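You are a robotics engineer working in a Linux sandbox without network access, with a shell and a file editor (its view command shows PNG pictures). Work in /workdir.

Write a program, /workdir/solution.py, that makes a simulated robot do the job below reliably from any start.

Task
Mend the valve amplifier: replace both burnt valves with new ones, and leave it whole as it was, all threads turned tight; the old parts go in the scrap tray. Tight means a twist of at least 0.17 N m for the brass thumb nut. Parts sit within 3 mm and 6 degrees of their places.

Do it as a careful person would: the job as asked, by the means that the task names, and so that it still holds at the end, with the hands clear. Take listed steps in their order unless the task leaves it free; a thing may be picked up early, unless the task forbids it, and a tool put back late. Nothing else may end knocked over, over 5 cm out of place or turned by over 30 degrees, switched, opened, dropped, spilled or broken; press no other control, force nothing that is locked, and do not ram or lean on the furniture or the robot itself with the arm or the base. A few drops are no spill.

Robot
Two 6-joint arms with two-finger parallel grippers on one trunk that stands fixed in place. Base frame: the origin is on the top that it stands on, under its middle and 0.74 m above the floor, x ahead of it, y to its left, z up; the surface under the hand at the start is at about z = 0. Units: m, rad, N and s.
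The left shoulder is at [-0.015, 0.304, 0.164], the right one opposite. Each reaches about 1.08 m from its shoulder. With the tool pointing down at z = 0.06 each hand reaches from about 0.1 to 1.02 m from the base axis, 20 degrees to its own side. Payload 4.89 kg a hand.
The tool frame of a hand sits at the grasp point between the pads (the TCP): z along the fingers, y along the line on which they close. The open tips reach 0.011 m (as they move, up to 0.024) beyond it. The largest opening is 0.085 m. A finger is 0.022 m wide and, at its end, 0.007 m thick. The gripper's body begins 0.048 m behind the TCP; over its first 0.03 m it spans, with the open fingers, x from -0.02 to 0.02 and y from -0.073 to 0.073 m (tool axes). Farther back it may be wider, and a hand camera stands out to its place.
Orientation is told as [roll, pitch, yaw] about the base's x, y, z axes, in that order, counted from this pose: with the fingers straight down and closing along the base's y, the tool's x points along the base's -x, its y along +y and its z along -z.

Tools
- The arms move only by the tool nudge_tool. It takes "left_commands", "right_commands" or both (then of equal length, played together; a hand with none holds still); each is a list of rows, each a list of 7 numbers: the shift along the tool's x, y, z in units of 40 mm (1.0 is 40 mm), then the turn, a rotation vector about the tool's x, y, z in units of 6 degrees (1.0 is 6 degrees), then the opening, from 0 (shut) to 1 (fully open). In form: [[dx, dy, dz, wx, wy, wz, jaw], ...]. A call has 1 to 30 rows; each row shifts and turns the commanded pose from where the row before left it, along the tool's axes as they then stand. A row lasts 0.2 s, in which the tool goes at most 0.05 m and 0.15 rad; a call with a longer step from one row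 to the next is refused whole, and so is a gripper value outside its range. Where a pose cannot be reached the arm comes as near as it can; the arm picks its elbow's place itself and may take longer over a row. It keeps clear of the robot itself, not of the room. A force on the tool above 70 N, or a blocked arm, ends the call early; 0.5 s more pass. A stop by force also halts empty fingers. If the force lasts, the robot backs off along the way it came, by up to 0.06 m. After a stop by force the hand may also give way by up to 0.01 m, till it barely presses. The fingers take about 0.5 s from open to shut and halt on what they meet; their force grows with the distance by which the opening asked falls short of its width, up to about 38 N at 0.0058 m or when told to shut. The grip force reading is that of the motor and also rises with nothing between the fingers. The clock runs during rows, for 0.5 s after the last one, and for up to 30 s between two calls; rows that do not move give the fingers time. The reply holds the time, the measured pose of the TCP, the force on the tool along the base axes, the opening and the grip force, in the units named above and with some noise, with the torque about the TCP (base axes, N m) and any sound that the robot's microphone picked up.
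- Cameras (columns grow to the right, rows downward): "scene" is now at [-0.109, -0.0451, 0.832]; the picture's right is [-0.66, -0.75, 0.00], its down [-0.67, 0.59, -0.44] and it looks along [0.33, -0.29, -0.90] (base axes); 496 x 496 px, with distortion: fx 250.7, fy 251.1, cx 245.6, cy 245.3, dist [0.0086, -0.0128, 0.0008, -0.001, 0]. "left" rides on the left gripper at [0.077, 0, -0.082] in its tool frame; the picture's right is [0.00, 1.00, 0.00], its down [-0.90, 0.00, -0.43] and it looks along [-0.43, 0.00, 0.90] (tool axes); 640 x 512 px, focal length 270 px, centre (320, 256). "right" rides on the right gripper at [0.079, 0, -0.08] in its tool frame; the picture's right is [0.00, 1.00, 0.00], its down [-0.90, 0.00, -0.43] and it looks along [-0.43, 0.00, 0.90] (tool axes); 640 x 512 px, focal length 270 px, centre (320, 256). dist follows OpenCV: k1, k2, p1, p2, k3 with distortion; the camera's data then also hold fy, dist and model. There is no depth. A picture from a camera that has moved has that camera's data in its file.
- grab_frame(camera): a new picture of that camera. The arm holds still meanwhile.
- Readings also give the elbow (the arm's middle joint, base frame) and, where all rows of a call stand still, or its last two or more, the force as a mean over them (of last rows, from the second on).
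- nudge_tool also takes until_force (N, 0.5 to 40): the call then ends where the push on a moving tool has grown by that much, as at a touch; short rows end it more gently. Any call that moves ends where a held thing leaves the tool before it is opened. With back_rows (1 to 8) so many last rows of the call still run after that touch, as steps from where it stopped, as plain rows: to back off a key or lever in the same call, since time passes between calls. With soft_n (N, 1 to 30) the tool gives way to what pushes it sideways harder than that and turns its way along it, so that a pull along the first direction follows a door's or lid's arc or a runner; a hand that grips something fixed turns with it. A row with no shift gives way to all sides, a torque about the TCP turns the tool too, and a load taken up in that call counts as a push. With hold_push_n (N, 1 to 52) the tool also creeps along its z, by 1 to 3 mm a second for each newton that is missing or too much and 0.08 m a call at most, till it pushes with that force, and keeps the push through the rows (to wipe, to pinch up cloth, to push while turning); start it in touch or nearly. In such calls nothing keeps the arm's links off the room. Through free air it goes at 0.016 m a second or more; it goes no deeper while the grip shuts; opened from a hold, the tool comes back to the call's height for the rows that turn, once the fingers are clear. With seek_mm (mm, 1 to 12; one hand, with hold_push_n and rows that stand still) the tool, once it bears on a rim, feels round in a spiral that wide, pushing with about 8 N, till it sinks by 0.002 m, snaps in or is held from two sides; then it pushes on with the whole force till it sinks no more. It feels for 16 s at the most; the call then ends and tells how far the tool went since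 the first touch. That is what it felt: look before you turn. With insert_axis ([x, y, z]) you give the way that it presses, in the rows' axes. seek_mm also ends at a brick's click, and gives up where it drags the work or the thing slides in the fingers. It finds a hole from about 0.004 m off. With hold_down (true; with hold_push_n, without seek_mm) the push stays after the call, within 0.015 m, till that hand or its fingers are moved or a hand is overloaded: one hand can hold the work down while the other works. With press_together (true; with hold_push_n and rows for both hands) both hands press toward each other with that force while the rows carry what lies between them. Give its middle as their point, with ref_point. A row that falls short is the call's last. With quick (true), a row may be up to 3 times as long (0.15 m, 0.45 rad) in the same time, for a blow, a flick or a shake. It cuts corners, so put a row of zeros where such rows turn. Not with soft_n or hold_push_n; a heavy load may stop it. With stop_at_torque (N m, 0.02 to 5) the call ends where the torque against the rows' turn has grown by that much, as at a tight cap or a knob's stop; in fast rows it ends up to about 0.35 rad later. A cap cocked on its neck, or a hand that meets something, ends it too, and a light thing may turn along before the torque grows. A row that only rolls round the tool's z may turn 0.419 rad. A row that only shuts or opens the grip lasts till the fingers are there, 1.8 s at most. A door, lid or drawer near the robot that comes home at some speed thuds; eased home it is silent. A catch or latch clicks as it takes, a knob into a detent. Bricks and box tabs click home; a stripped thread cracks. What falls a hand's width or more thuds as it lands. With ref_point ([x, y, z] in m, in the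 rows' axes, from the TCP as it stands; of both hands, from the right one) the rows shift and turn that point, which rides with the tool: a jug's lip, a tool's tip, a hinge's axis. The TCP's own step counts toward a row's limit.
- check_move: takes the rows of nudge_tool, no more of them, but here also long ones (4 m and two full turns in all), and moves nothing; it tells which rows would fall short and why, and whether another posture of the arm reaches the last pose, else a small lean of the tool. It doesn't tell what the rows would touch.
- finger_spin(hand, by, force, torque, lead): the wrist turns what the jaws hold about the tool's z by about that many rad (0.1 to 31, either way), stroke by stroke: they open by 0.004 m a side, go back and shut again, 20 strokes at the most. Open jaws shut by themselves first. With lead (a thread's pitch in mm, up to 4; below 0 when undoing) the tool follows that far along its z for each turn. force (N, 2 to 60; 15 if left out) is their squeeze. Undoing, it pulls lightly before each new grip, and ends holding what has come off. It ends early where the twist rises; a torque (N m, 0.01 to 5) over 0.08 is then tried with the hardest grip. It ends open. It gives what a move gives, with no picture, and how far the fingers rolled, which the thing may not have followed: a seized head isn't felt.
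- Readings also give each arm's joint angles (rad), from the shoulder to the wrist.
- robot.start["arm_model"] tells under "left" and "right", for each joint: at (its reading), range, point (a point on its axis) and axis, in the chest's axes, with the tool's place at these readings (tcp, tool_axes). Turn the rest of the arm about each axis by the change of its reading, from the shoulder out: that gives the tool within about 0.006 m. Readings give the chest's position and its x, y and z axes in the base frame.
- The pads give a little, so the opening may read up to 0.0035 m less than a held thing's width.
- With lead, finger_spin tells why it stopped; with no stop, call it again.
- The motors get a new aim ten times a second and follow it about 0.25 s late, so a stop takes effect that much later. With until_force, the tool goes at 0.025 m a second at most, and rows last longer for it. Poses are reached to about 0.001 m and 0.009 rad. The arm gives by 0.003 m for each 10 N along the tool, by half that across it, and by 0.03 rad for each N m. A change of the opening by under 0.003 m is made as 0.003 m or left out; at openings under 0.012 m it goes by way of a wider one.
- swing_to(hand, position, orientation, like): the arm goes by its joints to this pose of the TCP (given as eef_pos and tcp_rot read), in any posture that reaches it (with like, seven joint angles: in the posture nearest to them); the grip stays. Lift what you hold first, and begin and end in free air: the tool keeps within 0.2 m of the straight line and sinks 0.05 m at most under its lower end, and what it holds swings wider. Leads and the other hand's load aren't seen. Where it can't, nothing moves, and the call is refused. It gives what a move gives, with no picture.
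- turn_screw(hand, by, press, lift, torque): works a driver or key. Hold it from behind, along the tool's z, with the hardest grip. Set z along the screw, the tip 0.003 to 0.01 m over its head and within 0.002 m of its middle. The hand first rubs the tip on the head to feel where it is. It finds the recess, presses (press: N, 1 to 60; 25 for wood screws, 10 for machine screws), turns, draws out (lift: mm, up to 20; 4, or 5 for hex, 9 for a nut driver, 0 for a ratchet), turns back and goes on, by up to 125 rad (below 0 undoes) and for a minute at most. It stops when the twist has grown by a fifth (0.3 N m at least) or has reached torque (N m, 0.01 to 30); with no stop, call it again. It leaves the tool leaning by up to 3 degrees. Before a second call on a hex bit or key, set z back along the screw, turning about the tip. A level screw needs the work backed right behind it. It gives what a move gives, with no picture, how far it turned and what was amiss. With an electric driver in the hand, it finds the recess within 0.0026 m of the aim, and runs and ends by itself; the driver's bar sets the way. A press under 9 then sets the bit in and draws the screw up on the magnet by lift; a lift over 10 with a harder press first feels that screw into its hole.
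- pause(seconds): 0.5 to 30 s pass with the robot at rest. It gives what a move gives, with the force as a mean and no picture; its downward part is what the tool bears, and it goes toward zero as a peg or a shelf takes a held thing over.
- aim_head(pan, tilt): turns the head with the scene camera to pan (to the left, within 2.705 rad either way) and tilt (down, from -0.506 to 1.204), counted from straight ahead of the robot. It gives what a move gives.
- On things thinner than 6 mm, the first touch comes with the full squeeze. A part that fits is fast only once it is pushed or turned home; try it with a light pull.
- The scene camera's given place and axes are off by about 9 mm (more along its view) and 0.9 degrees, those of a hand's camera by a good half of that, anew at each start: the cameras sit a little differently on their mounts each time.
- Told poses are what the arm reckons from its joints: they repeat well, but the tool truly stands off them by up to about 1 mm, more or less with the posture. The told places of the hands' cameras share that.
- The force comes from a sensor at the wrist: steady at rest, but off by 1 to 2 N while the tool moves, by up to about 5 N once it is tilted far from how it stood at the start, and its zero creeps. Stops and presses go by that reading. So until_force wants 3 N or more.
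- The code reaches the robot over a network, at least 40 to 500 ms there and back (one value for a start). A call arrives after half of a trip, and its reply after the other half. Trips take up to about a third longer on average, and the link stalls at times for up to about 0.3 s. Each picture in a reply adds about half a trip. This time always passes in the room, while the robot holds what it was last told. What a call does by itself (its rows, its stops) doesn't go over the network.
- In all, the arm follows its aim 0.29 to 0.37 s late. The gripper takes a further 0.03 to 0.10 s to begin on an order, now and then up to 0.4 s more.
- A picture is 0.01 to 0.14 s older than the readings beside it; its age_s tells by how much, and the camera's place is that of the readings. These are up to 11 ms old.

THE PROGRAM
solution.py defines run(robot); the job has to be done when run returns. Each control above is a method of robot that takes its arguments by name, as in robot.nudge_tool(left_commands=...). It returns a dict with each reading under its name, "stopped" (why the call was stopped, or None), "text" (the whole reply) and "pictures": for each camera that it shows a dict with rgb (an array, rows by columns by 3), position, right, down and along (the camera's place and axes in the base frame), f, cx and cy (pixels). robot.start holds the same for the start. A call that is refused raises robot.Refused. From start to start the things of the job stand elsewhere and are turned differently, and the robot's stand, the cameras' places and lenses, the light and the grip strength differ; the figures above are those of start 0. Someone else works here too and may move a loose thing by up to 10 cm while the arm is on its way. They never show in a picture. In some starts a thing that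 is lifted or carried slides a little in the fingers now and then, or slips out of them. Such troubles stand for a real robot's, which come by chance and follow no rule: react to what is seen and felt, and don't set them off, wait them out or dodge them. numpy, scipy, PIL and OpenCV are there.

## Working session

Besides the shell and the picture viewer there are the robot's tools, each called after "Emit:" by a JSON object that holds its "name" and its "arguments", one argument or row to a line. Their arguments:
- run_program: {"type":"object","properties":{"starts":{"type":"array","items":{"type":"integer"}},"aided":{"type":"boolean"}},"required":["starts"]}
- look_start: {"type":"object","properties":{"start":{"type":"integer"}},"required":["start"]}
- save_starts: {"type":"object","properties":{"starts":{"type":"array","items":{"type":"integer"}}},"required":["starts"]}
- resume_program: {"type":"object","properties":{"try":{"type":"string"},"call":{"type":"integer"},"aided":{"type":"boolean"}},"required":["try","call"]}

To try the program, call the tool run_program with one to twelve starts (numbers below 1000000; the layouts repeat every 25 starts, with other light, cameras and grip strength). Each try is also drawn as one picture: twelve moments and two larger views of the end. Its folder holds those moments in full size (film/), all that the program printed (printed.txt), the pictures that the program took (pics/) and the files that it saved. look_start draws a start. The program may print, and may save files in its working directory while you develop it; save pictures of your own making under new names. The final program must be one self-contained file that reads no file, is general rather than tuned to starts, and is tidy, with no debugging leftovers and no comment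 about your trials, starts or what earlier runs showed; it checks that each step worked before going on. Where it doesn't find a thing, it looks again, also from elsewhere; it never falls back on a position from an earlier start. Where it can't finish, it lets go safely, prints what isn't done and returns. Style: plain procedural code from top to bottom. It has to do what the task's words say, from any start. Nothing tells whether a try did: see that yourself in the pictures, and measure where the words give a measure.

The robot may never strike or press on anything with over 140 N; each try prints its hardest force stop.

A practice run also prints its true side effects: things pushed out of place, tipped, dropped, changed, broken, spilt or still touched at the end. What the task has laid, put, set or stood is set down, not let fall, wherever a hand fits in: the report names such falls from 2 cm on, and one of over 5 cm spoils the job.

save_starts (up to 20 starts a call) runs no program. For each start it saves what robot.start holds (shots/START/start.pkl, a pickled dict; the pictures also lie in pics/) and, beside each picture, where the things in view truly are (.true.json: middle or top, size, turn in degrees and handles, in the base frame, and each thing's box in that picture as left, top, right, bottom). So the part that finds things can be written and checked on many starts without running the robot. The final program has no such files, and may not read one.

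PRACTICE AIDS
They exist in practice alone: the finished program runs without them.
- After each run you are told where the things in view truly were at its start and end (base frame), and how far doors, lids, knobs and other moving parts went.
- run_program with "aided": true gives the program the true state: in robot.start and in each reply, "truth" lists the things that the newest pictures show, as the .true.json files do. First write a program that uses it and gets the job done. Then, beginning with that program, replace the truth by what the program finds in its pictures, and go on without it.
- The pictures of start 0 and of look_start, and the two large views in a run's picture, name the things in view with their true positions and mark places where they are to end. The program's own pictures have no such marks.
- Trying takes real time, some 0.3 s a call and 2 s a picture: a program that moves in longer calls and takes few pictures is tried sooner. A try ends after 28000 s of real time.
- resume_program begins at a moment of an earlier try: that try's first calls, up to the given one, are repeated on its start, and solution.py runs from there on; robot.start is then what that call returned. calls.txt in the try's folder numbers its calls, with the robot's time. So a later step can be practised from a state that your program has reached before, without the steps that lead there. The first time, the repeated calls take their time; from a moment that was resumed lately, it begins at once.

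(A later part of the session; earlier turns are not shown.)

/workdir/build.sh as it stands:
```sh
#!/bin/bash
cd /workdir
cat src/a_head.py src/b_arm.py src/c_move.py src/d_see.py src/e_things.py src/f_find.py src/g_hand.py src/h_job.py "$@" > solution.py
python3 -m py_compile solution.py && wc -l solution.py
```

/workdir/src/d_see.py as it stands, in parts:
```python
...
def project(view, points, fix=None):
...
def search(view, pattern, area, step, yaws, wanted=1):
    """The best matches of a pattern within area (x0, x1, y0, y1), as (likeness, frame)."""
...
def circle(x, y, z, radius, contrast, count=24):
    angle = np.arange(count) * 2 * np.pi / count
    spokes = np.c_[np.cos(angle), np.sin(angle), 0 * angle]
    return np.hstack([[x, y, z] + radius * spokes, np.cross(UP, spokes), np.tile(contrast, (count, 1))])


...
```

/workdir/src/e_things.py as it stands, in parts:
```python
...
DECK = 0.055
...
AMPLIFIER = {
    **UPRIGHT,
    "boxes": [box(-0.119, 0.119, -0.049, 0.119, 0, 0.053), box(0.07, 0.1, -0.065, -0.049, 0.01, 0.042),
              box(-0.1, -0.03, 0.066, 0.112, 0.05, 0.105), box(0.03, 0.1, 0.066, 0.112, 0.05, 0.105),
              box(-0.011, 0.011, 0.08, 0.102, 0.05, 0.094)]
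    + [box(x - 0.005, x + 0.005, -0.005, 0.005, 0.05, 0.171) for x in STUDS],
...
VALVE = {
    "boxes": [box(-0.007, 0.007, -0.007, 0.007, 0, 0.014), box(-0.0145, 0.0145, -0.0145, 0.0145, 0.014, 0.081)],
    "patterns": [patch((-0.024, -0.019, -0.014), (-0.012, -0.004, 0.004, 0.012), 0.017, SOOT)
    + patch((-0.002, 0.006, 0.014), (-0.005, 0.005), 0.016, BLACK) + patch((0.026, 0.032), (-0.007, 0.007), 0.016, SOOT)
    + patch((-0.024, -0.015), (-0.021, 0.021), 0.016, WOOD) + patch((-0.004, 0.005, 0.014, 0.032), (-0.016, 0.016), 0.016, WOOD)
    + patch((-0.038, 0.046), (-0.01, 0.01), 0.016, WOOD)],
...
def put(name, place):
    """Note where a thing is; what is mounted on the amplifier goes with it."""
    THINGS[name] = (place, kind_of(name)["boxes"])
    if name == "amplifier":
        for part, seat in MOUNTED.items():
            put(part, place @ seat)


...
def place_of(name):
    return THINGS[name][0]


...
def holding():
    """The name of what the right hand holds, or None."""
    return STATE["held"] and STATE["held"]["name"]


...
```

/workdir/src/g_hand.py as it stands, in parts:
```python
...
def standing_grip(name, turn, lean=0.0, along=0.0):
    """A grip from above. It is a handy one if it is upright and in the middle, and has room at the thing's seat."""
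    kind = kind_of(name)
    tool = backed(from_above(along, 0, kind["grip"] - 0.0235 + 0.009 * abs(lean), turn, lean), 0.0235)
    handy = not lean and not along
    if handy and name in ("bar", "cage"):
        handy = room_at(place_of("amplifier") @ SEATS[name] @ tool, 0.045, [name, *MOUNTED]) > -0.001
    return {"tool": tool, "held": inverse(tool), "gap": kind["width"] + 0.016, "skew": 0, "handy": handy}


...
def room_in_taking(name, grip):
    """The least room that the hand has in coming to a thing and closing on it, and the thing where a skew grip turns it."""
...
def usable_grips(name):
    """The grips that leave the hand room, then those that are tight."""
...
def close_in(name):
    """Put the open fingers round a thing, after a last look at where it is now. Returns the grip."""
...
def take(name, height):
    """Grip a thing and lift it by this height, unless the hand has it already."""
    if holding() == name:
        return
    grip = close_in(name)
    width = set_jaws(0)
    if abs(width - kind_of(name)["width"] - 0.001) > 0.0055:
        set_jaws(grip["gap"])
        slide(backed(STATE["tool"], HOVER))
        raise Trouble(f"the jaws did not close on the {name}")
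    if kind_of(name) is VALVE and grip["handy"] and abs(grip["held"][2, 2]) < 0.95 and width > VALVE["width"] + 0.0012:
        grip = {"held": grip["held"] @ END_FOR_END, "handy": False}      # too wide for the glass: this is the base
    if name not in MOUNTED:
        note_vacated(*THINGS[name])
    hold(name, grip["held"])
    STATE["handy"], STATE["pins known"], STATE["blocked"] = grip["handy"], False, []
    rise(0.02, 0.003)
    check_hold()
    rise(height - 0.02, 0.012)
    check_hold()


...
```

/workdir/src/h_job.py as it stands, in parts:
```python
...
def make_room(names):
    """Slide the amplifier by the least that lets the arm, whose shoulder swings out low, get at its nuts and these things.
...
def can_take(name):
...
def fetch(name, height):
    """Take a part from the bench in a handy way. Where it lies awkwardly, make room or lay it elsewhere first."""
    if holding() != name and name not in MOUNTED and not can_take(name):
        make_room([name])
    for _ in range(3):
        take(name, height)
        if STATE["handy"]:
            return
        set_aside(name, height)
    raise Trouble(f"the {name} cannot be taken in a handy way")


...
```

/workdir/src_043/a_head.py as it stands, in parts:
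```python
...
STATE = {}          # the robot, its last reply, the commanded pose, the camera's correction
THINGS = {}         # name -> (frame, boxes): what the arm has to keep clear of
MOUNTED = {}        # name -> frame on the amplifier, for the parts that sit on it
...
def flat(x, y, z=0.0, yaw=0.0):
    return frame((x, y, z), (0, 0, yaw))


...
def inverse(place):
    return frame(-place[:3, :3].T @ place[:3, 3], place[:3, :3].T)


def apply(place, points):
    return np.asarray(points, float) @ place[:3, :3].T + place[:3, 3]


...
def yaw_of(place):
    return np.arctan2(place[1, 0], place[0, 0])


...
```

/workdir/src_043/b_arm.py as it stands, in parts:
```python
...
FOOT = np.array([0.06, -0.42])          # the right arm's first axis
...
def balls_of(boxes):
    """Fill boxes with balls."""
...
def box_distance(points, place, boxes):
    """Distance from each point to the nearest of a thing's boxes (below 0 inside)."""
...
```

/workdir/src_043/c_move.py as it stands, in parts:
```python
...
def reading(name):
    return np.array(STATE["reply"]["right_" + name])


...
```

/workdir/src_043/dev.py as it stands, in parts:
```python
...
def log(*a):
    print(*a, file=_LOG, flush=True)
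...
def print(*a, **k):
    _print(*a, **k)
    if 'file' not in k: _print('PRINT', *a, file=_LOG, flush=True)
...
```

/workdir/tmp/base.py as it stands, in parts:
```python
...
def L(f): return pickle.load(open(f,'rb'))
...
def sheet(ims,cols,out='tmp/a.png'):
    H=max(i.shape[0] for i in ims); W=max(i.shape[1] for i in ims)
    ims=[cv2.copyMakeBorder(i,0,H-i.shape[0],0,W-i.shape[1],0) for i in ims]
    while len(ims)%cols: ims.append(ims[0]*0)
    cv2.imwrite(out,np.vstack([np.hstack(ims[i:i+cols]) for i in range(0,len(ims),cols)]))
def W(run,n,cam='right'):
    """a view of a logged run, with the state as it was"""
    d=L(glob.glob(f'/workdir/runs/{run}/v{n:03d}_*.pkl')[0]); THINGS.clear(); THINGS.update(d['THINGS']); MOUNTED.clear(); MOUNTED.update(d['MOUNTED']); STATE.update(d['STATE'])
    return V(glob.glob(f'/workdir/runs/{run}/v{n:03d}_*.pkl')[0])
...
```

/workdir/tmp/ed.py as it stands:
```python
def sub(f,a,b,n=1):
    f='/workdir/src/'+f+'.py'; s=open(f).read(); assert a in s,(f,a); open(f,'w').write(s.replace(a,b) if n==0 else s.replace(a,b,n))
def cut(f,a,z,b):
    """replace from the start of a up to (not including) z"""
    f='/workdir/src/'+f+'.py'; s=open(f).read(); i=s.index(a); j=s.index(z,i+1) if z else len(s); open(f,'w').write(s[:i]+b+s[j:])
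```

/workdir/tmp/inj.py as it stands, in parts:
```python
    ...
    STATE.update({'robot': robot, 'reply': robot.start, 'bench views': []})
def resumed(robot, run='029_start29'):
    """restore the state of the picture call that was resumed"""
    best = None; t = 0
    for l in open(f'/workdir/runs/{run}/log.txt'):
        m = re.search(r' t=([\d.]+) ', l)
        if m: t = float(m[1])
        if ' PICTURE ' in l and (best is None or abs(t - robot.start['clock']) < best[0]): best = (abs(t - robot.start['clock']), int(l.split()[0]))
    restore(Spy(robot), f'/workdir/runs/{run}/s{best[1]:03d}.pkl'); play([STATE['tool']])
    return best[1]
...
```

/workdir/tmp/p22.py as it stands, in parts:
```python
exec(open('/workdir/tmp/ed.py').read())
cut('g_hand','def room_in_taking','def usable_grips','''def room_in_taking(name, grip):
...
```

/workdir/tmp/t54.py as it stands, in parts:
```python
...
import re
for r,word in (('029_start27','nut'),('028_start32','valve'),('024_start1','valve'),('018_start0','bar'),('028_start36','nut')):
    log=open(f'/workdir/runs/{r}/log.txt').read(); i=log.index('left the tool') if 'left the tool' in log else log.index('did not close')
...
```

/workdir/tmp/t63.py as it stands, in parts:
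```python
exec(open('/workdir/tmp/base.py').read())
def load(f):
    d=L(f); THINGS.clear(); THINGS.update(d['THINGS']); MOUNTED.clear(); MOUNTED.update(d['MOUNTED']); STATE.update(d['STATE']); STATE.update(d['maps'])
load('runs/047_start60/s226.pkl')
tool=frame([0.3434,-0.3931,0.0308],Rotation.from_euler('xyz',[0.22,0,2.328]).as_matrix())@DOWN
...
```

```bash
cd /workdir && cat > tmp/t64.py <<'E'
# coverage of grips for a valve lying on the deck / on the bench
exec(open('/workdir/tmp/base.py').read())
def load(f):
    d=L(f); THINGS.clear(); THINGS.update(d['THINGS']); MOUNTED.clear(); MOUNTED.update(d['MOUNTED']); STATE.update(d['STATE']); STATE.update(d['maps'])
import re
where=sys.argv[1]; N=int(sys.argv[2]); rng=np.random.default_rng(int(sys.argv[3]))
states=[]
for run in ('047_start55','047_start60','047_start62','047_start64','029_start29','029_start38','028_start32','028_start36'):
    if not os.path.exists(f'runs/{run}/log.txt'): continue
    ls=open(f'runs/{run}/log.txt').read().split('\n')
    for i,l in enumerate(ls):
        if l.startswith('== scrap'):
            n=[int(x.split()[0]) for x in ls[i:] if ' PICTURE ' in x][0]; states.append((f'runs/{run}/s{n:03d}.pkl',re.search(r"'(.*)'",l)[1]))
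B=balls_of(VALVE['boxes']); out=[]
def gap(place,others):
    c=apply(place,B[:,:3]); d=np.min([box_distance(c,*t) for t in others],axis=0)-B[:,3]
    return d.min()
for k in range(N):
    f,name=states[rng.integers(len(states))]; load(f); STATE['blocked']=[]; STATE['held']=None
    THINGS.pop(name); MOUNTED.pop(name); amp=place_of('amplifier')
    others=[t for n,t in THINGS.items() if n!='amplifier']+[(amp,AMPLIFIER['boxes'][2:] if where=='deck' else AMPLIFIER['boxes'])]
    while True:
        if where=='deck': g=amp@flat(rng.uniform(-.1,.1),rng.uniform(-.04,.07),DECK,rng.uniform(-3.2,3.2))
        else: g=amp@flat(rng.uniform(-.25,.25),rng.uniform(-.15,.2),0,rng.uniform(-3.2,3.2))
        if gap(g@VALVE['rest'],others)>0 and g[0,3]>.1 and (where=='deck' or not np.all(np.abs(apply(inverse(place_of('tray')),g[:3,3])[:2])<(.055,.075))): break
    if rng.uniform()<.5:
        s=rng.choice([-.001,.001])
        for _ in range(40):
            h=g@flat(0,s)
            if gap(h@VALVE['rest'],others)<0 or where=='deck' and not(abs(apply(inverse(amp),h[:3,3])[0])<.11 and apply(inverse(amp),h[:3,3])[1]>-.045): break
            g=h
    put(name,g@VALVE['rest']); t=time.time()
    if where=='deck': MOUNTED[name]=inverse(amp)@place_of(name)
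    first=next(usable_grips(name),None); r=room_in_taking(name,first) if first else -1
    loc=inverse(amp)@g; out.append(r)
    if r<0.001:
        c=apply(place_of(name),B[:,:3]); nearest=sorted((round(float((box_distance(c,*t)-B[:,3]).min()),3),n) for n,t in THINGS.items() if n!=name)[:2]
        print(f[5:16],name,(loc[:2,3]*1e3).round(),round(np.degrees(yaw_of(loc))),'room',round(r,4),nearest,'foot',round(np.linalg.norm(g[:2,3]-FOOT),2),'%.0fs'%(time.time()-t),flush=True)
out=np.array(out); print(where,'good',(out>.001).mean(),'usable',(out>-.002).mean())
E
(OMP_NUM_THREADS=1 python3 tmp/t64.py deck 40 0 > tmp/o1.txt &  OMP_NUM_THREADS=1 python3 tmp/t64.py bench 40 0 > tmp/o2.txt; wait); cat tmp/o1.txt tmp/o2.txt
```

```text
047_start64 valve 2 [-74.  41.] 157 room -1 [(0.0, 'amplifier'), (0.024, 'valve 1')] foot 0.31 5s
028_start36 valve 0 [-77.  40.] 157 room -1 [(0.001, 'amplifier'), (0.027, 'valve 1')] foot 0.31 5s
029_start38 valve 0 [-43.  43.] 163 room -0.0008 [(0.001, 'amplifier'), (0.011, 'valve 1')] foot 0.33 5s
047_start60 valve 0 [96. 23.] 179 room -1 [(0.001, 'valve 2'), (0.002, 'amplifier')] foot 0.2 4s
029_start38 valve 2 [-61.  49.] -4 room -1 [(0.002, 'amplifier'), (0.024, 'valve 1')] foot 0.34 5s
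029_start38 valve 2 [-31.  23.] 26 room 0.0006 [(0.0, 'valve 1'), (0.002, 'amplifier')] foot 0.31 5s
047_start64 valve 0 [ 7. 29.] -178 room -1 [(0.0, 'valve 1'), (0.002, 'amplifier')] foot 0.32 4s
047_start60 valve 0 [-22.  43.] -22 room 0.0006 [(0.002, 'amplifier'), (0.004, 'valve 1')] foot 0.3 4s
047_start60 valve 0 [ 85. -23.] 33 room -1 [(0.002, 'amplifier'), (0.008, 'valve 2')] foot 0.18 4s
028_start36 valve 0 [-32. -14.] 118 room -0.0015 [(0.001, 'valve 1'), (0.002, 'amplifier')] foot 0.25 4s
028_start36 valve 2 [52. 36.] 151 room -0.0013 [(0.002, 'amplifier'), (0.022, 'valve 1')] foot 0.31 5s
047_start55 valve 2 [-59.  33.] -152 room -1 [(0.001, 'amplifier'), (0.027, 'valve 1')] foot 0.22 3s
028_start32 valve 0 [16. 48.] 7 room -1 [(0.001, 'amplifier'), (0.017, 'valve 1')] foot 0.3 5s
047_start62 valve 0 [ 6. 54.] -5 room -1 [(0.0, 'amplifier'), (0.022, 'valve 2')] foot 0.36 4s
047_start55 valve 2 [-41. -10.] -51 room -0.0015 [(0.002, 'amplifier'), (0.004, 'valve 1')] foot 0.23 3s
029_start29 valve 0 [-34.  45.] 34 room -1 [(0.001, 'amplifier'), (0.022, 'valve 1')] foot 0.33 5s
047_start62 valve 0 [-14.  53.] -154 room -1 [(0.002, 'amplifier'), (0.02, 'valve 1')] foot 0.37 5s
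deck good 0.575 usable 0.725
047_start64 valve 0 [-82. -97.] -18 room 0.0005 [(0.03, 'amplifier'), (0.072, 'tray')] foot 0.17 2s
028_start36 valve 0 [ 110. -144.] 95 room 0.0008 [(0.007, 'spare 0'), (0.04, 'amplifier')] foot 0.19 3s
028_start36 valve 0 [-47. 168.] -168 room -1 [(0.003, 'leaflet block'), (0.029, 'amplifier')] foot 0.43 5s
028_start36 valve 0 [-42. 176.] -180 room -1 [(0.0, 'leaflet block'), (0.043, 'amplifier')] foot 0.44 5s
047_start55 valve 0 [-166.  -12.] 150 room -1 [(0.011, 'amplifier'), (0.128, 'tray')] foot 0.11 1s
028_start32 valve 0 [ 173. -149.] 123 room -1 [(0.045, 'spare 1'), (0.072, 'amplifier')] foot 0.05 1s
029_start29 valve 0 [102. 137.] 177 room -1 [(0.003, 'amplifier'), (0.013, 'spare 0')] foot 0.32 5s
047_start62 valve 2 [ 35. 139.] 12 room -1 [(0.003, 'amplifier'), (0.071, 'leaflet block')] foot 0.39 5s
029_start29 valve 0 [219. -40.] 4 room 0.0002 [(0.03, 'holder'), (0.059, 'amplifier')] foot 0.12 1s
029_start29 valve 2 [250. -74.] -18 room -1 [(0.062, 'holder'), (0.093, 'amplifier')] foot 0.09 1s
047_start60 valve 2 [125. -88.] 91 room -1 [(0.0, 'amplifier'), (0.072, 'holder')] foot 0.11 1s
047_start64 valve 0 [-49. -73.] 161 room -1 [(0.001, 'amplifier'), (0.072, 'valve 1')] foot 0.2 2s
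047_start55 valve 0 [-195.   69.] -32 room -1 [(0.04, 'amplifier'), (0.054, 'tray')] foot 0.1 1s
047_start60 valve 2 [158. -74.] -156 room -1 [(0.024, 'amplifier'), (0.045, 'holder')] foot 0.09 1s
028_start36 valve 0 [-163.  112.] 135 room 0.0009 [(0.001, 'tray'), (0.013, 'amplifier')] foot 0.4 5s
047_start62 valve 2 [ 229. -115.] -128 room -0.002 [(0.083, 'spare 0'), (0.101, 'holder')] foot 0.08 1s
028_start32 valve 0 [-14. 163.] -15 room -1 [(0.006, 'cage'), (0.023, 'amplifier')] foot 0.41 5s
bench good 0.575 usable 0.7
```

```bash
cd /workdir && cat > tmp/p23.py <<'E'
exec(open('/workdir/tmp/ed.py').read())
sub('h_job','''    if holding() != name and name not in MOUNTED and not can_take(name):
        make_room([name])
''','')
sub('h_job','''Where it lies awkwardly, make room or lay it elsewhere first.''','''Where it lies awkwardly, lay it elsewhere first.''')
sub('g_hand','''        return
    grip = close_in(name)
''','''        return
    if name not in MOUNTED and not can_take(name):
        make_room([name])
    grip = close_in(name)
''')
E
python3 tmp/p23.py
cat > tmp/inj2.py <<'E'


# ---------------------------------------------------------------- DEV: slips injected into real moves
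_rng = np.random.default_rng(int(time.time()) % 100000); _PLAN = {}; _ARM = {}
INJECT = {'valve': 1.0, 'spare': 1.0, 'bar': 0.0, 'cage': 0.0, 'nut': 0.0}
_hold = hold
def hold(name, grip):
    fresh = holding() != name; _hold(name, grip)
    if fresh:
        word = name.split()[0]; back = sys._getframe(1).f_code.co_name == 'take_back'
        if name not in _PLAN: _PLAN[name] = _rng.uniform() < INJECT[word] and ('back' if word == 'spare' and _rng.uniform() < .6 else 'first')
        _ARM.clear()
        if _PLAN[name] and (_PLAN[name] == 'back') == back:
            _ARM.update(name=name, at=STATE['reply']['clock'] + _rng.uniform(1.5, 11), t0=STATE['reply']['clock'])
class Slippery:
    def __init__(s, robot): s.r = robot; s.start = robot.start; s.Refused = robot.Refused
    def __getattr__(s, name): return getattr(s.r, name)
    def nudge_tool(s, **k):
        rows = k.get('right_commands') or k['left_commands']
        if not _ARM or holding() != _ARM['name'] or STATE['reply']['clock'] + .2 * len(rows) + .8 < _ARM['at'] or STATE['left holds'] or 'right_commands' in k and rows[0][6] > .1:
            return s.r.nudge_tool(**k)
        wide = (float(reading('finger_gap')) + .012) / .085; still = [0] * 6
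        n = int(np.clip((_ARM['at'] - STATE['reply']['clock'] - .4) / .2, 0, len(rows) - 1))
        mine = rows[:n] + [r[:6] + [wide] for r in rows[n:n + 2]] if 'right_commands' in k else [still + [wide]] * 2
        r = s.r.nudge_tool(right_commands=mine[:30]); r = s.r.nudge_tool(right_commands=[still + [wide]] * 3); r = s.r.nudge_tool(right_commands=[still + [0]] * 2)
        for _ in range(2):
            if r['right_finger_gap'] > .008:
                s.r.nudge_tool(right_commands=[still + [wide]] * 3 + [[0, 0, -.3, 0, 0, 0, wide]] * 2); r = s.r.nudge_tool(right_commands=[still + [0]] * 2)
        print('INJECT', _ARM['name'], _PLAN[_ARM['name']], 'dt %.1f' % (_ARM['at'] - _ARM['t0']), 'at amp', (apply(inverse(place_of('amplifier')), r['right_eef_pos']) * 1e3).round().astype(int))
        _PLAN[_ARM['name']] = None; _ARM.clear()
        if 'left_commands' in k: return s.r.nudge_tool(**k)
        return {**r, 'stopped': 'the held thing left the tool (injected)'}
def report(name):
    word = {'spare': 'valve'}.get(name.split()[0], name.split()[0]); amp = place_of('amplifier')
    c = apply(place_of(name), (0, 0, {'valve': .0405, 'nut': .0065, 'bar': .006, 'cage': .062}[word]))
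    T = [t for t in STATE.get('truth') or [] if t['name'].endswith(word) and 'centre' in t and not (word == 'valve' and abs(t['centre'][2] - .099) < .0015 and t['tilt'] < 2)]
    if not T: return print('no truth; est', c)
    t = min(T, key=lambda t: np.linalg.norm(c - t['centre']))
    print(f'  v{_N[1]}', name, 'true', (apply(inverse(amp), t['centre']) * 1e3).round().astype(int), 'tilt', t['tilt'], 'err', ((c - t['centre']) * 1e3).round().astype(int), 'tilt', round(np.degrees(np.arccos(min(place_of(name)[2, 2], 1)))))
_find_fallen = find_fallen
def find_fallen(name):
    try: _find_fallen(name)
    finally: report(name)
_run2 = run
def run(robot): _run2(Slippery(robot))
E
./build.sh src/dev.py tmp/inj2.py
```

```text
2175 solution.py
```

Emit:
{"name": "run_program", "arguments": {
  "starts": [65,66,68],
  "aided": true
}}

```text
start 65: the program ran to its end; ended at 938 s after 299 calls; force stops 0; side effects: amp burnt was dropped, not set down; picture: runs/048_start65/film.png
truly, at the start (base frame, m): valve amplifier middle [0.262, -0.256, 0.086], turned -59.0 degrees; valve cage middle [0.238, -0.27, 0.117], turned -59.0 degrees; valve middle [0.23, -0.567, 0.015], turned -116.0 degrees; valve middle [0.238, -0.27, 0.099], turned -59.0 degrees; valve middle [0.339, -0.474, 0.015], turned 161.0 degrees; brass thumb nut middle [0.198, -0.203, 0.165], turned -59.0 degrees; brass thumb nut middle [0.278, -0.337, 0.165], turned -59.0 degrees; burnt valve middle [0.215, -0.232, 0.099], turned -59.0 degrees; burnt valve middle [0.26, -0.308, 0.099], turned -59.0 degrees; scrap tray top [0.345, 0.028, 0.004], turned -95.0 degrees; amplifier leaflet middle [0.535, -0.225, 0.233], turned -90.0 degrees; scrap tray middle [0.345, 0.028, 0.016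], turned -95.0 degrees
truly, at the end (base frame, m): valve amplifier middle [0.285, -0.226, 0.086], turned -60.0 degrees; valve retainer bar middle [0.168, 0.079, 0.006], turned -45.0 degrees; valve cage middle [0.12, -0.081, 0.062], turned -105.0 degrees; valve middle [0.23, -0.567, 0.015], turned -116.0 degrees; valve middle [0.261, -0.24, 0.099], turned -60.0 degrees; valve middle [0.339, -0.474, 0.015], turned 161.0 degrees; brass thumb nut middle [0.189, -0.091, 0.007], turned -176.0 degrees; brass thumb nut middle [0.219, -0.041, 0.007], turned -178.0 degrees; burnt valve middle [0.346, -0.083, 0.015], turned -115.0 degrees; burnt valve middle [0.283, -0.279, 0.099], turned -60.0 degrees; scrap tray top [0.348, 0.036, 0.004], turned -98.0 degrees; amplifier leaflet middle [0.546, -0.223, 0.233], turned -89.0 degrees; scrap tray middle [0.348, 0.036, 0.016], turned -98.0 degrees; tape machine knob middle [0.371, 0.135, 0.009], turned -90.0 degrees; valve holder middle [0.246, -0.48, 0.011], turned -90.0 degrees; reel platter middle [0.311, 0.165, 0.006], turned -90.0 degrees
INJECT valve 0 first dt 7.7 at amp [-119  125  206]
scrap: a move through the air fell short (the held thing left the tool (injected))
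  v46 valve 0 true [-96 151  15] tilt 93 err [ 130 -150  156] tilt 85
scrap: the jaws did not close on the valve 0
scrap: the jaws did not close on the valve 0
scrap: the jaws did not close on the valve 0
scrap: the jaws did not close on the valve 0
scrap: the jaws did not close on the valve 0
Stopped: scrap failed again and again. Not done: swap valves, close amplifier, slide amplifier back, draw hand back

start 66: the program ran to its end; ended at 1186 s after 407 calls; force stops 0; side effects: deck capstan tipped; deck guide was pushed out of place; deck cap was pushed out of place; deck capstan was pushed out of place; picture: runs/048_start66/film.png
truly, at the start (base frame, m): valve amplifier middle [0.253, -0.608, 0.086], turned -79.0 degrees; valve cage middle [0.225, -0.613, 0.117], turned -79.0 degrees; valve middle [0.422, -0.755, 0.015], turned -91.0 degrees; valve middle [0.256, -0.875, 0.015], turned -116.0 degrees; brass thumb nut middle [0.211, -0.536, 0.165], turned -79.0 degrees; brass thumb nut middle [0.24, -0.69, 0.165], turned -79.0 degrees; burnt valve middle [0.234, -0.656, 0.099], turned -79.0 degrees; scrap tray top [0.307, -0.352, 0.004], turned -84.0 degrees; tape machine leaflet middle [0.648, 0.16, 0.218], turned -90.0 degrees; white mini plug middle [0.321, -0.945, 0.006], turned 90.0 degrees; white mini plug middle [0.321, -0.985, 0.006], turned 90.0 degrees; white synth lead middle [0.439, -0.965, 0.002]; blue mini plug middle [0.321, -1.025, 0.006], turned 90.0 degrees; valve holder middle [0.212, -0.808, 0.011], turned -103.0 degrees; blue mini plug middle [0.321, -1.065, 0.006], turned 90.0 degrees; blue synth lead middle [0.44, -1.045, 0.002]
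truly, at the end (base frame, m): valve amplifier middle [0.261, -0.615, 0.086], turned -80.0 degrees; valve retainer bar middle [0.29, -0.251, 0.006], turned 0.0 degrees; valve cage middle [0.44, -0.4, 0.062], turned -90.0 degrees; brass thumb nut middle [0.37, -0.46, 0.007], turned -135.0 degrees; burnt valve middle [0.281, -0.373, 0.019], turned -1.0 degrees; burnt valve middle [0.333, -0.349, 0.019], turned 6.0 degrees; scrap tray top [0.307, -0.358, 0.004], turned -82.0 degrees; empty gold reel middle [0.49, -0.098, 0.013], turned -86.0 degrees; guide roller middle [0.502, -0.014, 0.009], turned -88.0 degrees; reel nut middle [0.361, -0.115, 0.007], turned -90.0 degrees; tape machine knob middle [0.421, -0.215, 0.009], turned -90.0 degrees; tape machine leaflet middle [0.648, 0.16, 0.218], turned -90.0 degrees; capstan sleeve middle [0.339, -0.073, 0.009], turned -159.0 degrees; reel platter middle [0.361, -0.185, 0.006], turned -90.0 degrees; pinch roller middle [0.301, -0.115, 0.009], turned -90.0 degrees; tape machine knob middle [0.301, -0.185, 0.009], turned -90.0 degrees
INJECT valve 0 first dt 7.7 at amp [-161   87  246]
scrap: a move through the air fell short (the held thing left the tool (injected))
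  v33 valve 0 true [-146   19   15] tilt 93 err [11  9  5] tilt 93
INJECT valve 2 first dt 6.3 at amp [-129  120  200]
scrap: a move through the air fell short (the held thing left the tool (injected))
  v46 valve 2 true [  0 181  15] tilt 92 err [-1  1  5] tilt 93
INJECT spare 0 back dt 1.5 at amp [-555  198  414]
plug_in: the spare 0 has slipped out of the fingers
  v64 spare 0 true [-354 -197   15] tilt 92 err [480 217   5] tilt 93
plug_in: the jaws did not close on the spare 0
plug_in: the hand cannot get at the spare 0
plug_in: the hand cannot get at the spare 0
plug_in: the hand cannot get at the spare 0
plug_in: the hand cannot get at the spare 0
Stopped: plug_in failed again and again. Not done: swap valves, close amplifier, slide amplifier back, draw hand back

start 68: the program ran to its end; ended at 1119 s after 390 calls; force stops 0; side effects: none; picture: runs/048_start68/film.png
truly, at the start (base frame, m): valve amplifier middle [0.245, -0.195, 0.086], turned -77.0 degrees; valve cage middle [0.218, -0.201, 0.117], turned -77.0 degrees; valve middle [0.285, -0.385, 0.015], turned 114.0 degrees; valve middle [0.231, -0.356, 0.015], turned 76.0 degrees; brass thumb nut middle [0.201, -0.125, 0.165], turned -77.0 degrees; brass thumb nut middle [0.235, -0.277, 0.165], turned -77.0 degrees; scrap tray top [0.358, 0.027, 0.004], turned -91.0 degrees; amplifier leaflet middle [0.535, -0.225, 0.233], turned -90.0 degrees; scrap tray middle [0.358, 0.027, 0.016], turned -91.0 degrees; tape machine knob middle [0.371, 0.135, 0.009], turned -90.0 degrees; valve holder middle [0.246, -0.48, 0.011], turned -90.0 degrees
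truly, at the end (base frame, m): valve amplifier middle [0.241, -0.187, 0.086], turned -75.0 degrees; valve retainer bar middle [0.091, -0.153, 0.006], turned 90.0 degrees; valve cage middle [0.131, 0.038, 0.062], turned -76.0 degrees; valve middle [0.285, -0.385, 0.015], turned 114.0 degrees; valve middle [0.214, -0.194, 0.099], turned -75.0 degrees; valve middle [0.231, -0.356, 0.015], turned 76.0 degrees; brass thumb nut middle [0.22, -0.022, 0.007], turned 165.0 degrees; brass thumb nut middle [0.22, 0.038, 0.007], turned -143.0 degrees; burnt valve middle [0.323, 0.034, 0.019], turned 11.0 degrees; burnt valve middle [0.226, -0.237, 0.099], turned -75.0 degrees; scrap tray top [0.357, 0.025, 0.004], turned -90.0 degrees; scrap tray middle [0.357, 0.025, 0.016], turned -90.0 degrees; amplifier leaflet middle [0.535, -0.225, 0.233], turned -90.0 degrees; tape machine knob middle [0.371, 0.135, 0.009], turned -90.0 degrees; tape machine knob middle [0.251, 0.165, 0.009], turned -90.0 degrees; reel platter middle [0.311, 0.165, 0.006], turned -90.0 degrees
INJECT valve 0 first dt 7.7 at amp [-203  145  102]
scrap: the valve 0 has slipped out of the fingers
  v37 valve 0 true [-207  155   19] tilt 93 err [ 84 225   0] tilt 108
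scrap: the valve 0 does not stay where it is seen
scrap: the jaws did not close on the valve 0
scrap: the hand cannot get at the valve 0
scrap: the hand cannot get at the valve 0
scrap: the hand cannot get at the valve 0
Stopped: scrap failed again and again. Not done: swap valves, close amplifier, slide amplifier back, draw hand back
```

```bash
cd /workdir && for s in 65 66 68; do echo S$s; awk '/== RECOVER/{p=1} p&&/PICTURE|PRINT/{print}' runs/048_start$s/log.txt | cut -c1-110 | grep -v "approach\|set_down\|scrap/look" | head -24; done; cat src/d_see.py | sed -n '/^def search/,/^def map_bench/p'
```

```text
S65
216 recover/recover/find_fallen/find_fallen/views_around_thing/views_of/look PICTURE v038
220 recover/recover/find_fallen/find_fallen/views_around_thing/views_of/look PICTURE v039
224 recover/recover/find_fallen/find_fallen/views_around_thing/views_of/look PICTURE v040
229 recover/recover/find_fallen/find_fallen/views_around_thing/views_of/look PICTURE v041
234 recover/recover/find_fallen/find_fallen/views_around_thing/views_of/look PICTURE v042
238 recover/recover/find_fallen/find_fallen/views_around_thing/views_of/look PICTURE v043
242 recover/recover/find_fallen/find_fallen/views_around_thing/views_of/look PICTURE v044
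246 recover/recover/find_fallen/find_fallen/views_around_thing/views_of/look PICTURE v045
251 recover/recover/find_fallen/find_fallen/views_around_thing/views_of/look PICTURE v046
PRINT   v46 valve 0 true [-96 151  15] tilt 93 err [ 130 -150  156] tilt 85
PRINT scrap: the jaws did not close on the valve 0
PRINT scrap: the jaws did not close on the valve 0
PRINT scrap: the jaws did not close on the valve 0
PRINT scrap: the jaws did not close on the valve 0
PRINT scrap: the jaws did not close on the valve 0
PRINT Stopped: scrap failed again and again. Not done: swap valves, close amplifier, slide amplifier back, dra
S66
165 recover/recover/find_fallen/find_fallen/views_around_thing/views_of/look PICTURE v028
169 recover/recover/find_fallen/find_fallen/views_around_thing/views_of/look PICTURE v029
173 recover/recover/find_fallen/find_fallen/views_around_thing/views_of/look PICTURE v030
178 recover/recover/find_fallen/find_fallen/views_around_thing/views_of/look PICTURE v031
182 recover/recover/find_fallen/find_fallen/views_around_thing/views_of/look PICTURE v032
186 recover/recover/find_fallen/find_fallen/views_around_thing/views_of/look PICTURE v033
PRINT   v33 valve 0 true [-146   19   15] tilt 93 err [11  9  5] tilt 93
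230 scrap/find/views_around_thing/views_of/look PICTURE v042
PRINT INJECT valve 2 first dt 6.3 at amp [-129  120  200]
PRINT scrap: a move through the air fell short (the held thing left the tool (injected))
246 recover/recover/find_fallen/find_fallen/views_around_thing/views_of/look PICTURE v044
250 recover/recover/find_fallen/find_fallen/views_around_thing/views_of/look PICTURE v045
254 recover/recover/find_fallen/find_fallen/views_around_thing/views_of/look PICTURE v046
PRINT   v46 valve 2 true [  0 181  15] tilt 92 err [-1  1  5] tilt 93
308 plug_in/hand_over/look PICTURE v053
320 plug_in/take_back/see_pins/look PICTURE v054
326 plug_in/take_back/look PICTURE v055
PRINT INJECT spare 0 back dt 1.5 at amp [-555  198  414]
PRINT plug_in: the spare 0 has slipped out of the fingers
335 recover/recover/find_fallen/find_fallen/views_around_thing/views_of/look PICTURE v056
339 recover/recover/find_fallen/find_fallen/views_around_thing/views_of/look PICTURE v057
343 recover/recover/find_fallen/find_fallen/views_around_thing/views_of/look PICTURE v058
348 recover/recover/find_fallen/find_fallen/views_around_thing/views_of/look PICTURE v059
353 recover/recover/find_fallen/find_fallen/views_around_thing/views_of/look PICTURE v060
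S68
158 recover/recover/find_fallen/find_fallen/views_around_thing/views_of/look PICTURE v026
162 recover/recover/find_fallen/find_fallen/views_around_thing/views_of/look PICTURE v027
166 recover/recover/find_fallen/find_fallen/views_around_thing/views_of/look PICTURE v028
171 recover/recover/find_fallen/find_fallen/views_around_thing/views_of/look PICTURE v029
176 recover/recover/find_fallen/find_fallen/views_around_thing/views_of/look PICTURE v030
180 recover/recover/find_fallen/find_fallen/views_around_thing/views_of/look PICTURE v031
184 recover/recover/find_fallen/find_fallen/views_around_thing/views_of/look PICTURE v032
188 recover/recover/find_fallen/find_fallen/views_around_thing/views_of/look PICTURE v033
193 recover/recover/find_fallen/find_fallen/views_around_thing/views_of/look PICTURE v034
198 recover/recover/find_fallen/find_fallen/views_around_thing/views_of/look PICTURE v035
202 recover/recover/find_fallen/find_fallen/views_around_thing/views_of/look PICTURE v036
206 recover/recover/find_fallen/find_fallen/views_around_thing/views_of/look PICTURE v037
PRINT   v37 valve 0 true [-207  155   19] tilt 93 err [ 84 225   0] tilt 108
PRINT scrap: the valve 0 does not stay where it is seen
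PRINT scrap: the jaws did not close on the valve 0
PRINT scrap: the hand cannot get at the valve 0
387 scrap/take/make_room/drag_amplifier/pull_amplifier/look PICTURE v077
PRINT scrap: the hand cannot get at the valve 0
PRINT scrap: the hand cannot get at the valve 0
PRINT Stopped: scrap failed again and again. Not done: swap valves, close amplifier, slide amplifier back, dra
def search(view, pattern, area, step, yaws, wanted=1):
    """The best matches of a pattern within area (x0, x1, y0, y1), as (likeness, frame)."""
    spots = np.array(np.meshgrid(np.arange(*area[:2], step), np.arange(*area[2:], step), yaws)).reshape(3, -1).T
    spots = spots[sample(view["open"], project(view, spots * [1, 1, 0] + UP * pattern[0][2])) > 0]
    if not len(spots):
        return []
    scores = np.concatenate([likeness(view, pattern, part) for part in np.array_split(spots, len(spots) // 8000 + 1)])
    steps = np.array([step, step, np.ptp(yaws) / len(yaws)])
    around = np.array(np.meshgrid(*[np.linspace(-1, 1, 5)] * 3)).reshape(3, -1).T * steps
    matches = []
    for _ in range(wanted + 2):
        spot = spots[scores.argmax()]
        scores[np.linalg.norm(spots[:, :2] - spot[:2], axis=1) < 0.025] = -1
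        for scale in (0.8, 0.4, 0.2):
            near = likeness(view, pattern, spot + around * scale)
            spot = spot + around[near.argmax()] * scale
        if all(np.linalg.norm(place[:2, 3] - spot[:2]) > 0.025 for _, place in matches):
            matches.append((near.max(), flat(spot[0], spot[1], 0, spot[2])))
    return sorted(matches, key=lambda match: -match[0])[:wanted]


def edge(start, end, count, contrast):
    """Rows (point, direction, colour step from its right side to its left) along a straight edge."""
    points = np.linspace(start, end, count + 2)[1:-1]
    return np.hstack([points, np.tile([*np.subtract(end, start), *contrast], (count, 1))])


def rectangle(x0, x1, y0, y1, z, contrast, spacing=0.005):
    ends = np.array([[x0, y0, z], [x1, y0, z], [x1, y1, z], [x0, y1, z], [x0, y0, z]])
    return np.vstack([edge(a, b, int(np.linalg.norm(b - a) / spacing), contrast) for a, b in zip(ends, ends[1:])])


def circle(x, y, z, radius, contrast, count=24):
    angle = np.arange(count) * 2 * np.pi / count
    spokes = np.c_[np.cos(angle), np.sin(angle), 0 * angle]
    return np.hstack([[x, y, z] + radius * spokes, np.cross(UP, spokes), np.tile(contrast, (count, 1))])


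def ring(x, y, z, radius, colour, count):
    return [(*row[:3], *colour) for row in circle(x, y, z, radius, colour, count)]


def edges_at(place, edges):
    return np.hstack([apply(place, edges[:, :3]), edges[:, 3:6] @ place[:3, :3].T, edges[:, 6:]])


def normals(view, place, edges, fix=None):
    """The pixels of edges, and the directions across them."""
    pixels = project(view, apply(place, edges[:, :3]), fix)
    along = project(view, apply(place, edges[:, :3] + 1e-4 * edges[:, 3:6]), fix) - pixels
    return pixels, along[:, ::-1] * [1, -1] / (np.linalg.norm(along, axis=1, keepdims=True) + 1e-12)


def contrast_of(steps, edges):
    """How much of these colour steps, given per edge, is of the sort that the edge has."""
    size = np.linalg.norm(edges[:, 6:9], axis=1, keepdims=True)
    return np.where(size > 0, np.einsum("ijk,ik->ij", steps, edges[:, 6:9]) / (size + 1e-9), np.linalg.norm(steps, axis=2))


def find_edges(view, place, edges, reach, fix):
    """For each model edge: the pixel where the picture has it, its normal and its strength."""
    pixels, normal = normals(view, place, edges, fix)
    offsets = np.arange(-reach - 1.5, reach + 1.6, 0.5)
    line = pixels[:, None] + normal[:, None] * offsets[:, None]
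    colours = sum(sample(view["rgb"], line + side * normal[:, None, ::-1] * [-1, 1]) for side in (-1.2, 0, 1.2)) / 3
    slope = contrast_of(colours[:, 4:] - colours[:, :-4], edges)
    offsets = offsets[2:-2]
    peak = (np.sqrt(np.maximum(slope, 0)) * np.exp(-0.5 * (offsets / reach) ** 2))[:, 1:-1].argmax(1) + 1
    rows = np.arange(len(edges))
    for _ in range(2):
        peak = np.clip(peak + np.argmax([slope[rows, peak + side] for side in (-1, 0, 1)], 0) - 1, 1, len(offsets) - 2)
    a, b, c = (slope[rows, peak + side] for side in (-1, 0, 1))
    offset = offsets[peak] + 0.25 * np.clip((a - c) / np.minimum(a - 2 * b + c, -1e-6), -1, 1)
    return pixels + normal * offset[:, None], normal, np.where((b >= a) & (b >= c), b, 0)


def visible_edges(view, model, place, fix=None):
    edges = model["edges"](apply(inverse(place), camera_of(view, fix)[:3, 3]))
    return edges[in_sight(view, apply(place, edges[:, :3]), [(place, model["boxes"]), *model["others"]])]


def moved(place, model, by):
    return place @ model["pivot"] @ frame(by[:3], by[3:6]) @ inverse(model["pivot"])


def scan(views, model, place, spans):
    """Try all shifts and turns up to spans; returns how well the best one fits the pictures, and that one."""
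    changes = np.array(list(product(*[np.linspace(-span, span, 15 if span else 1) for span in spans])))
    places = np.array([moved(place, model, by) for by in changes])
    scores, count = 0, 0
    for view in views:
        edges = visible_edges(view, model, place)
        if len(edges) >= 10:
            pixels = project(view, edges[:, :3] @ places[:, :3, :3].transpose(0, 2, 1) + places[:, None, :3, 3])
            across = 2.2 * normals(view, place, edges)[1]
            steps = sample(view["rgb"], pixels + across) - sample(view["rgb"], pixels - across)
            scores, count = scores + np.tanh(contrast_of(steps.swapaxes(0, 1), edges) / 50).sum(0), count + len(edges)
    if count < 10 * len(views):
        return 0.0, np.zeros(6)
    best = np.argmax(scores / count - 0.03 * np.sum((changes / np.maximum(spans, 1e-9)) ** 2, axis=1))
    return scores[best] / count, changes[best]


def fit(views, model, place, freedom, first=np.zeros(6), reaches=(4, 3, 3, 2, 2), calibrate=False):
    """Move a thing's frame, from a first change on, till its edges lie on those in the pictures.

    freedom is how far it may be off along and about the axes of the model's pivot. With calibrate,
    the hand camera's mounting is fitted too. Returns the frame and the share of the visible edges
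    that were found where they belong.
    """
    scale = np.r_[freedom, np.array([0.005, 0.005, 0.005, 0.01, 0.01, 0.01]) * calibrate]
    free = np.flatnonzero(scale)
    change = np.r_[first, np.zeros(6)]

    def frames(values):
        return moved(place, model, values), STATE["fix"] @ frame(values[6:9], values[9:])

    def misses(values):
        now, fix = frames(values)
        return np.concatenate([np.sum((project(view, apply(now, points), fix) - pixels) * normal, 1)
                               for view, points, pixels, normal, _ in found])

    for reach in reaches:
        now, fix = frames(change)
        seen = [(view, visible_edges(view, model, now, fix)) for view in views]
        found = [(view, edges[:, :3], *find_edges(view, now, edges, reach, fix)) for view, edges in seen if len(edges)]
        if not found:
            return place, 0.0
        trust = np.clip((np.concatenate([item[4] for item in found]) - 5) / 20, 0, 1)
        for _ in range(3):
            miss = misses(change)
            slopes = np.array([misses(change + 1e-3 * scale * np.eye(12)[i]) - miss for i in free]).T * 1e3
            weighted = slopes.T * trust / (1 + (miss / max(0.25 * reach, 0.8)) ** 2)
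            change[free] -= scale[free] * np.linalg.solve(weighted @ slopes + np.eye(len(free)),
                                                          weighted @ miss + change[free] / scale[free])
    miss = misses(change)
    now, STATE["fix"] = frames(change)
    STATE["dev"] = (found, miss, trust)
    return now, np.sum((np.abs(miss) < 1.3) & (trust > 0.1)) / max(len(trust), 20)


GRID = np.dstack(np.meshgrid(np.arange(-0.1, 0.6, 0.004), np.arange(-1.2, 0.5, 0.004), 0.0))


def bare_wood(view):
    """For each cell of the bench: how near a view shows it, whether as plain wood, whether with a lead or the like."""
    rgb = cv2.GaussianBlur(view["rgb"], (0, 0), 1.0) + 1
    red, green, blue = rgb.transpose(2, 0, 1)
    warm = (red > 1.15 * green) & (green > 1.4 * blue) & (red > 110)
    usual = np.median(rgb[warm], axis=0) if warm.any() else np.array(WOOD)
    tint = green / red - usual[1] / usual[0]
    glare = (red > 0.95 * usual[0]) & (tint > 0)
    wood = glare | (red > 0.42 * usual[0]) & (np.abs(tint) < 0.1) & (blue / red < usual[2] / usual[0] + 0.17)
    steep = cv2.morphologyEx(np.log(green), cv2.MORPH_GRADIENT, np.ones((3, 3))) > 0.22
    slim = cv2.morphologyEx((green + blue) / red, cv2.MORPH_TOPHAT, np.ones((13, 13))) > 0.2
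    pixels = project(view, GRID)
    shown = sample(view["open"], pixels) > 0.99
    nearness = shown / np.linalg.norm(GRID - camera_of(view)[:3, 3], axis=2)
    return nearness, shown * sample(np.float32(wood & ~steep), pixels), shown * sample(np.float32(slim), pixels)


def map_bench(views):
```

```bash
cd /workdir && cat > tmp/t65.py <<'E'
exec(open('/workdir/tmp/base.py').read())
ims=[]
for run,ns in (('048_start65',(38,39,41,44)),('048_start66',(28,29,56,62)),('048_start68',(26,27,29,35))):
    for n in ns:
        v=W(run,n); im=np.uint8(v['rgb'][...,::-1]).copy()
        for t in v['truth']:
            if t['name'].endswith('valve') and t['centre'][2]<.03:
                p=project(v,np.array(t['centre'])); cv2.circle(im,tuple(int(a) for a in p),30,(0,255,0),1)
        cv2.putText(im,f'{run[-2:]} {n}',(5,25),0,.8,(255,255,255),2); ims.append(cv2.resize(im,None,fx=.7,fy=.7,interpolation=cv2.INTER_AREA))
sheet(ims,4)
E
python3 tmp/t65.py; sed -n '1,/^def search/p' src/d_see.py | sed -n '/^def without/,$p'
```

```text
def without(view, things, level=0.0):
    """The view with these things masked out, where they stand above this height."""
    eye, rays = camera_of(view)[:3, 3], rays_of(view)
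    far = eye + rays * ((eye[2] - level - 0.004 * (level > 0.002)) / np.maximum(-rays[..., 2:], 0.1))
    for place, boxes in things:
        view = masked(view, behind(eye, far, place, [bounds + [[-0.003], [0.003]] for bounds in boxes]))
    return view


def project(view, points, fix=None):
    local = apply(inverse(camera_of(view, fix)), points)
    ray = local[..., :2] / np.maximum(local[..., 2:], 1e-3)
    if view["dist"] is not None:
        square = np.minimum(np.sum(ray ** 2, -1, keepdims=True), 3)
        ray = ray * (1 + view["dist"][0] * square + view["dist"][1] * square ** 2)
    return ray * view["focus"] + view["middle"]


def sample(image, pixels):
    """The image at these pixels; 0 outside."""
    flat_list = np.float32(pixels).reshape(-1, 2)
    padded = np.pad(flat_list, ((0, -len(flat_list) % 1024), (0, 0))).reshape(-1, 1024, 2)
    values = cv2.remap(image, padded, None, cv2.INTER_LINEAR)
    return values.reshape(-1, *image.shape[2:])[:len(flat_list)].reshape(pixels.shape[:-1] + image.shape[2:])


def behind(eye, points, place, boxes):
    """Which of the points a thing's boxes hide from an eye."""
    start, ends = apply(inverse(place), eye), apply(inverse(place), points)
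    way = ends - start + 1e-9
    hidden = np.zeros(points.shape[:-1], bool)
    for low, high in boxes:
        a, b = (low + 0.0005 - start) / way, (high - 0.0005 - start) / way
        hidden |= np.maximum(np.minimum(a, b).max(-1), 0) < np.minimum(np.maximum(a, b).min(-1), 1)
    return hidden


def in_sight(view, points, things):
    eye = camera_of(view)[:3, 3]
    seen = sample(view["depth"], project(view, points)) > np.linalg.norm(points - eye, axis=-1) + 0.02
    for place, boxes in things:
        seen &= ~behind(eye, points, place, boxes)
    return seen


def patch(x, y, z, colour):
    """Rows (x, y, z, r, g, b) of a colour pattern."""
    return [(a, b, z, *colour) for a in np.atleast_1d(x) for b in np.atleast_1d(y)]


def shades(rgb, colours):
    """Lab values for matching with these colours, without glare; where they are equally red, without shadow too."""
    if np.ptp(colours[:, 0]) == 0:
        rgb = np.minimum(rgb * colours[0, 0] / np.maximum(rgb[..., :1], 30), 255)
    return cv2.cvtColor(np.float32(np.minimum(rgb, colours.max(0)) / 255), cv2.COLOR_RGB2Lab)


def likeness(view, pattern, spots):
    """How well the picture matches a pattern laid at each (x, y, yaw), from -1 to 1."""
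    pattern = np.array(pattern)
    ground = spots[:, :1] + 1j * spots[:, 1:2] + np.exp(1j * spots[:, 2:]) * (pattern[:, 0] + 1j * pattern[:, 1])
    pixels = project(view, np.dstack([ground.real, ground.imag, 0 * ground.real + pattern[:, 2]]))
    weight = np.float32(sample(view["open"], pixels) > 0.99)[..., None]
    count = weight.sum(1, keepdims=True) + 1e-6
    labs = [shades(rgb, pattern[:, 3:]) for rgb in (sample(view["rgb"], pixels), pattern[None, :, 3:])]
    seen, wanted = [weight * (lab - (weight * lab).sum(1, keepdims=True) / count) for lab in labs]
    shared, mine, theirs = [np.sum(a * b, (1, 2)) for a, b in ((seen, wanted), (seen, seen), (wanted, wanted))]
    strength = np.sqrt(np.maximum(mine, 0.5 * theirs) * theirs) + 1e-6
    return shared / strength * np.minimum(count.ravel() / len(pattern) + 0.2, 1)


def search(view, pattern, area, step, yaws, wanted=1):
```

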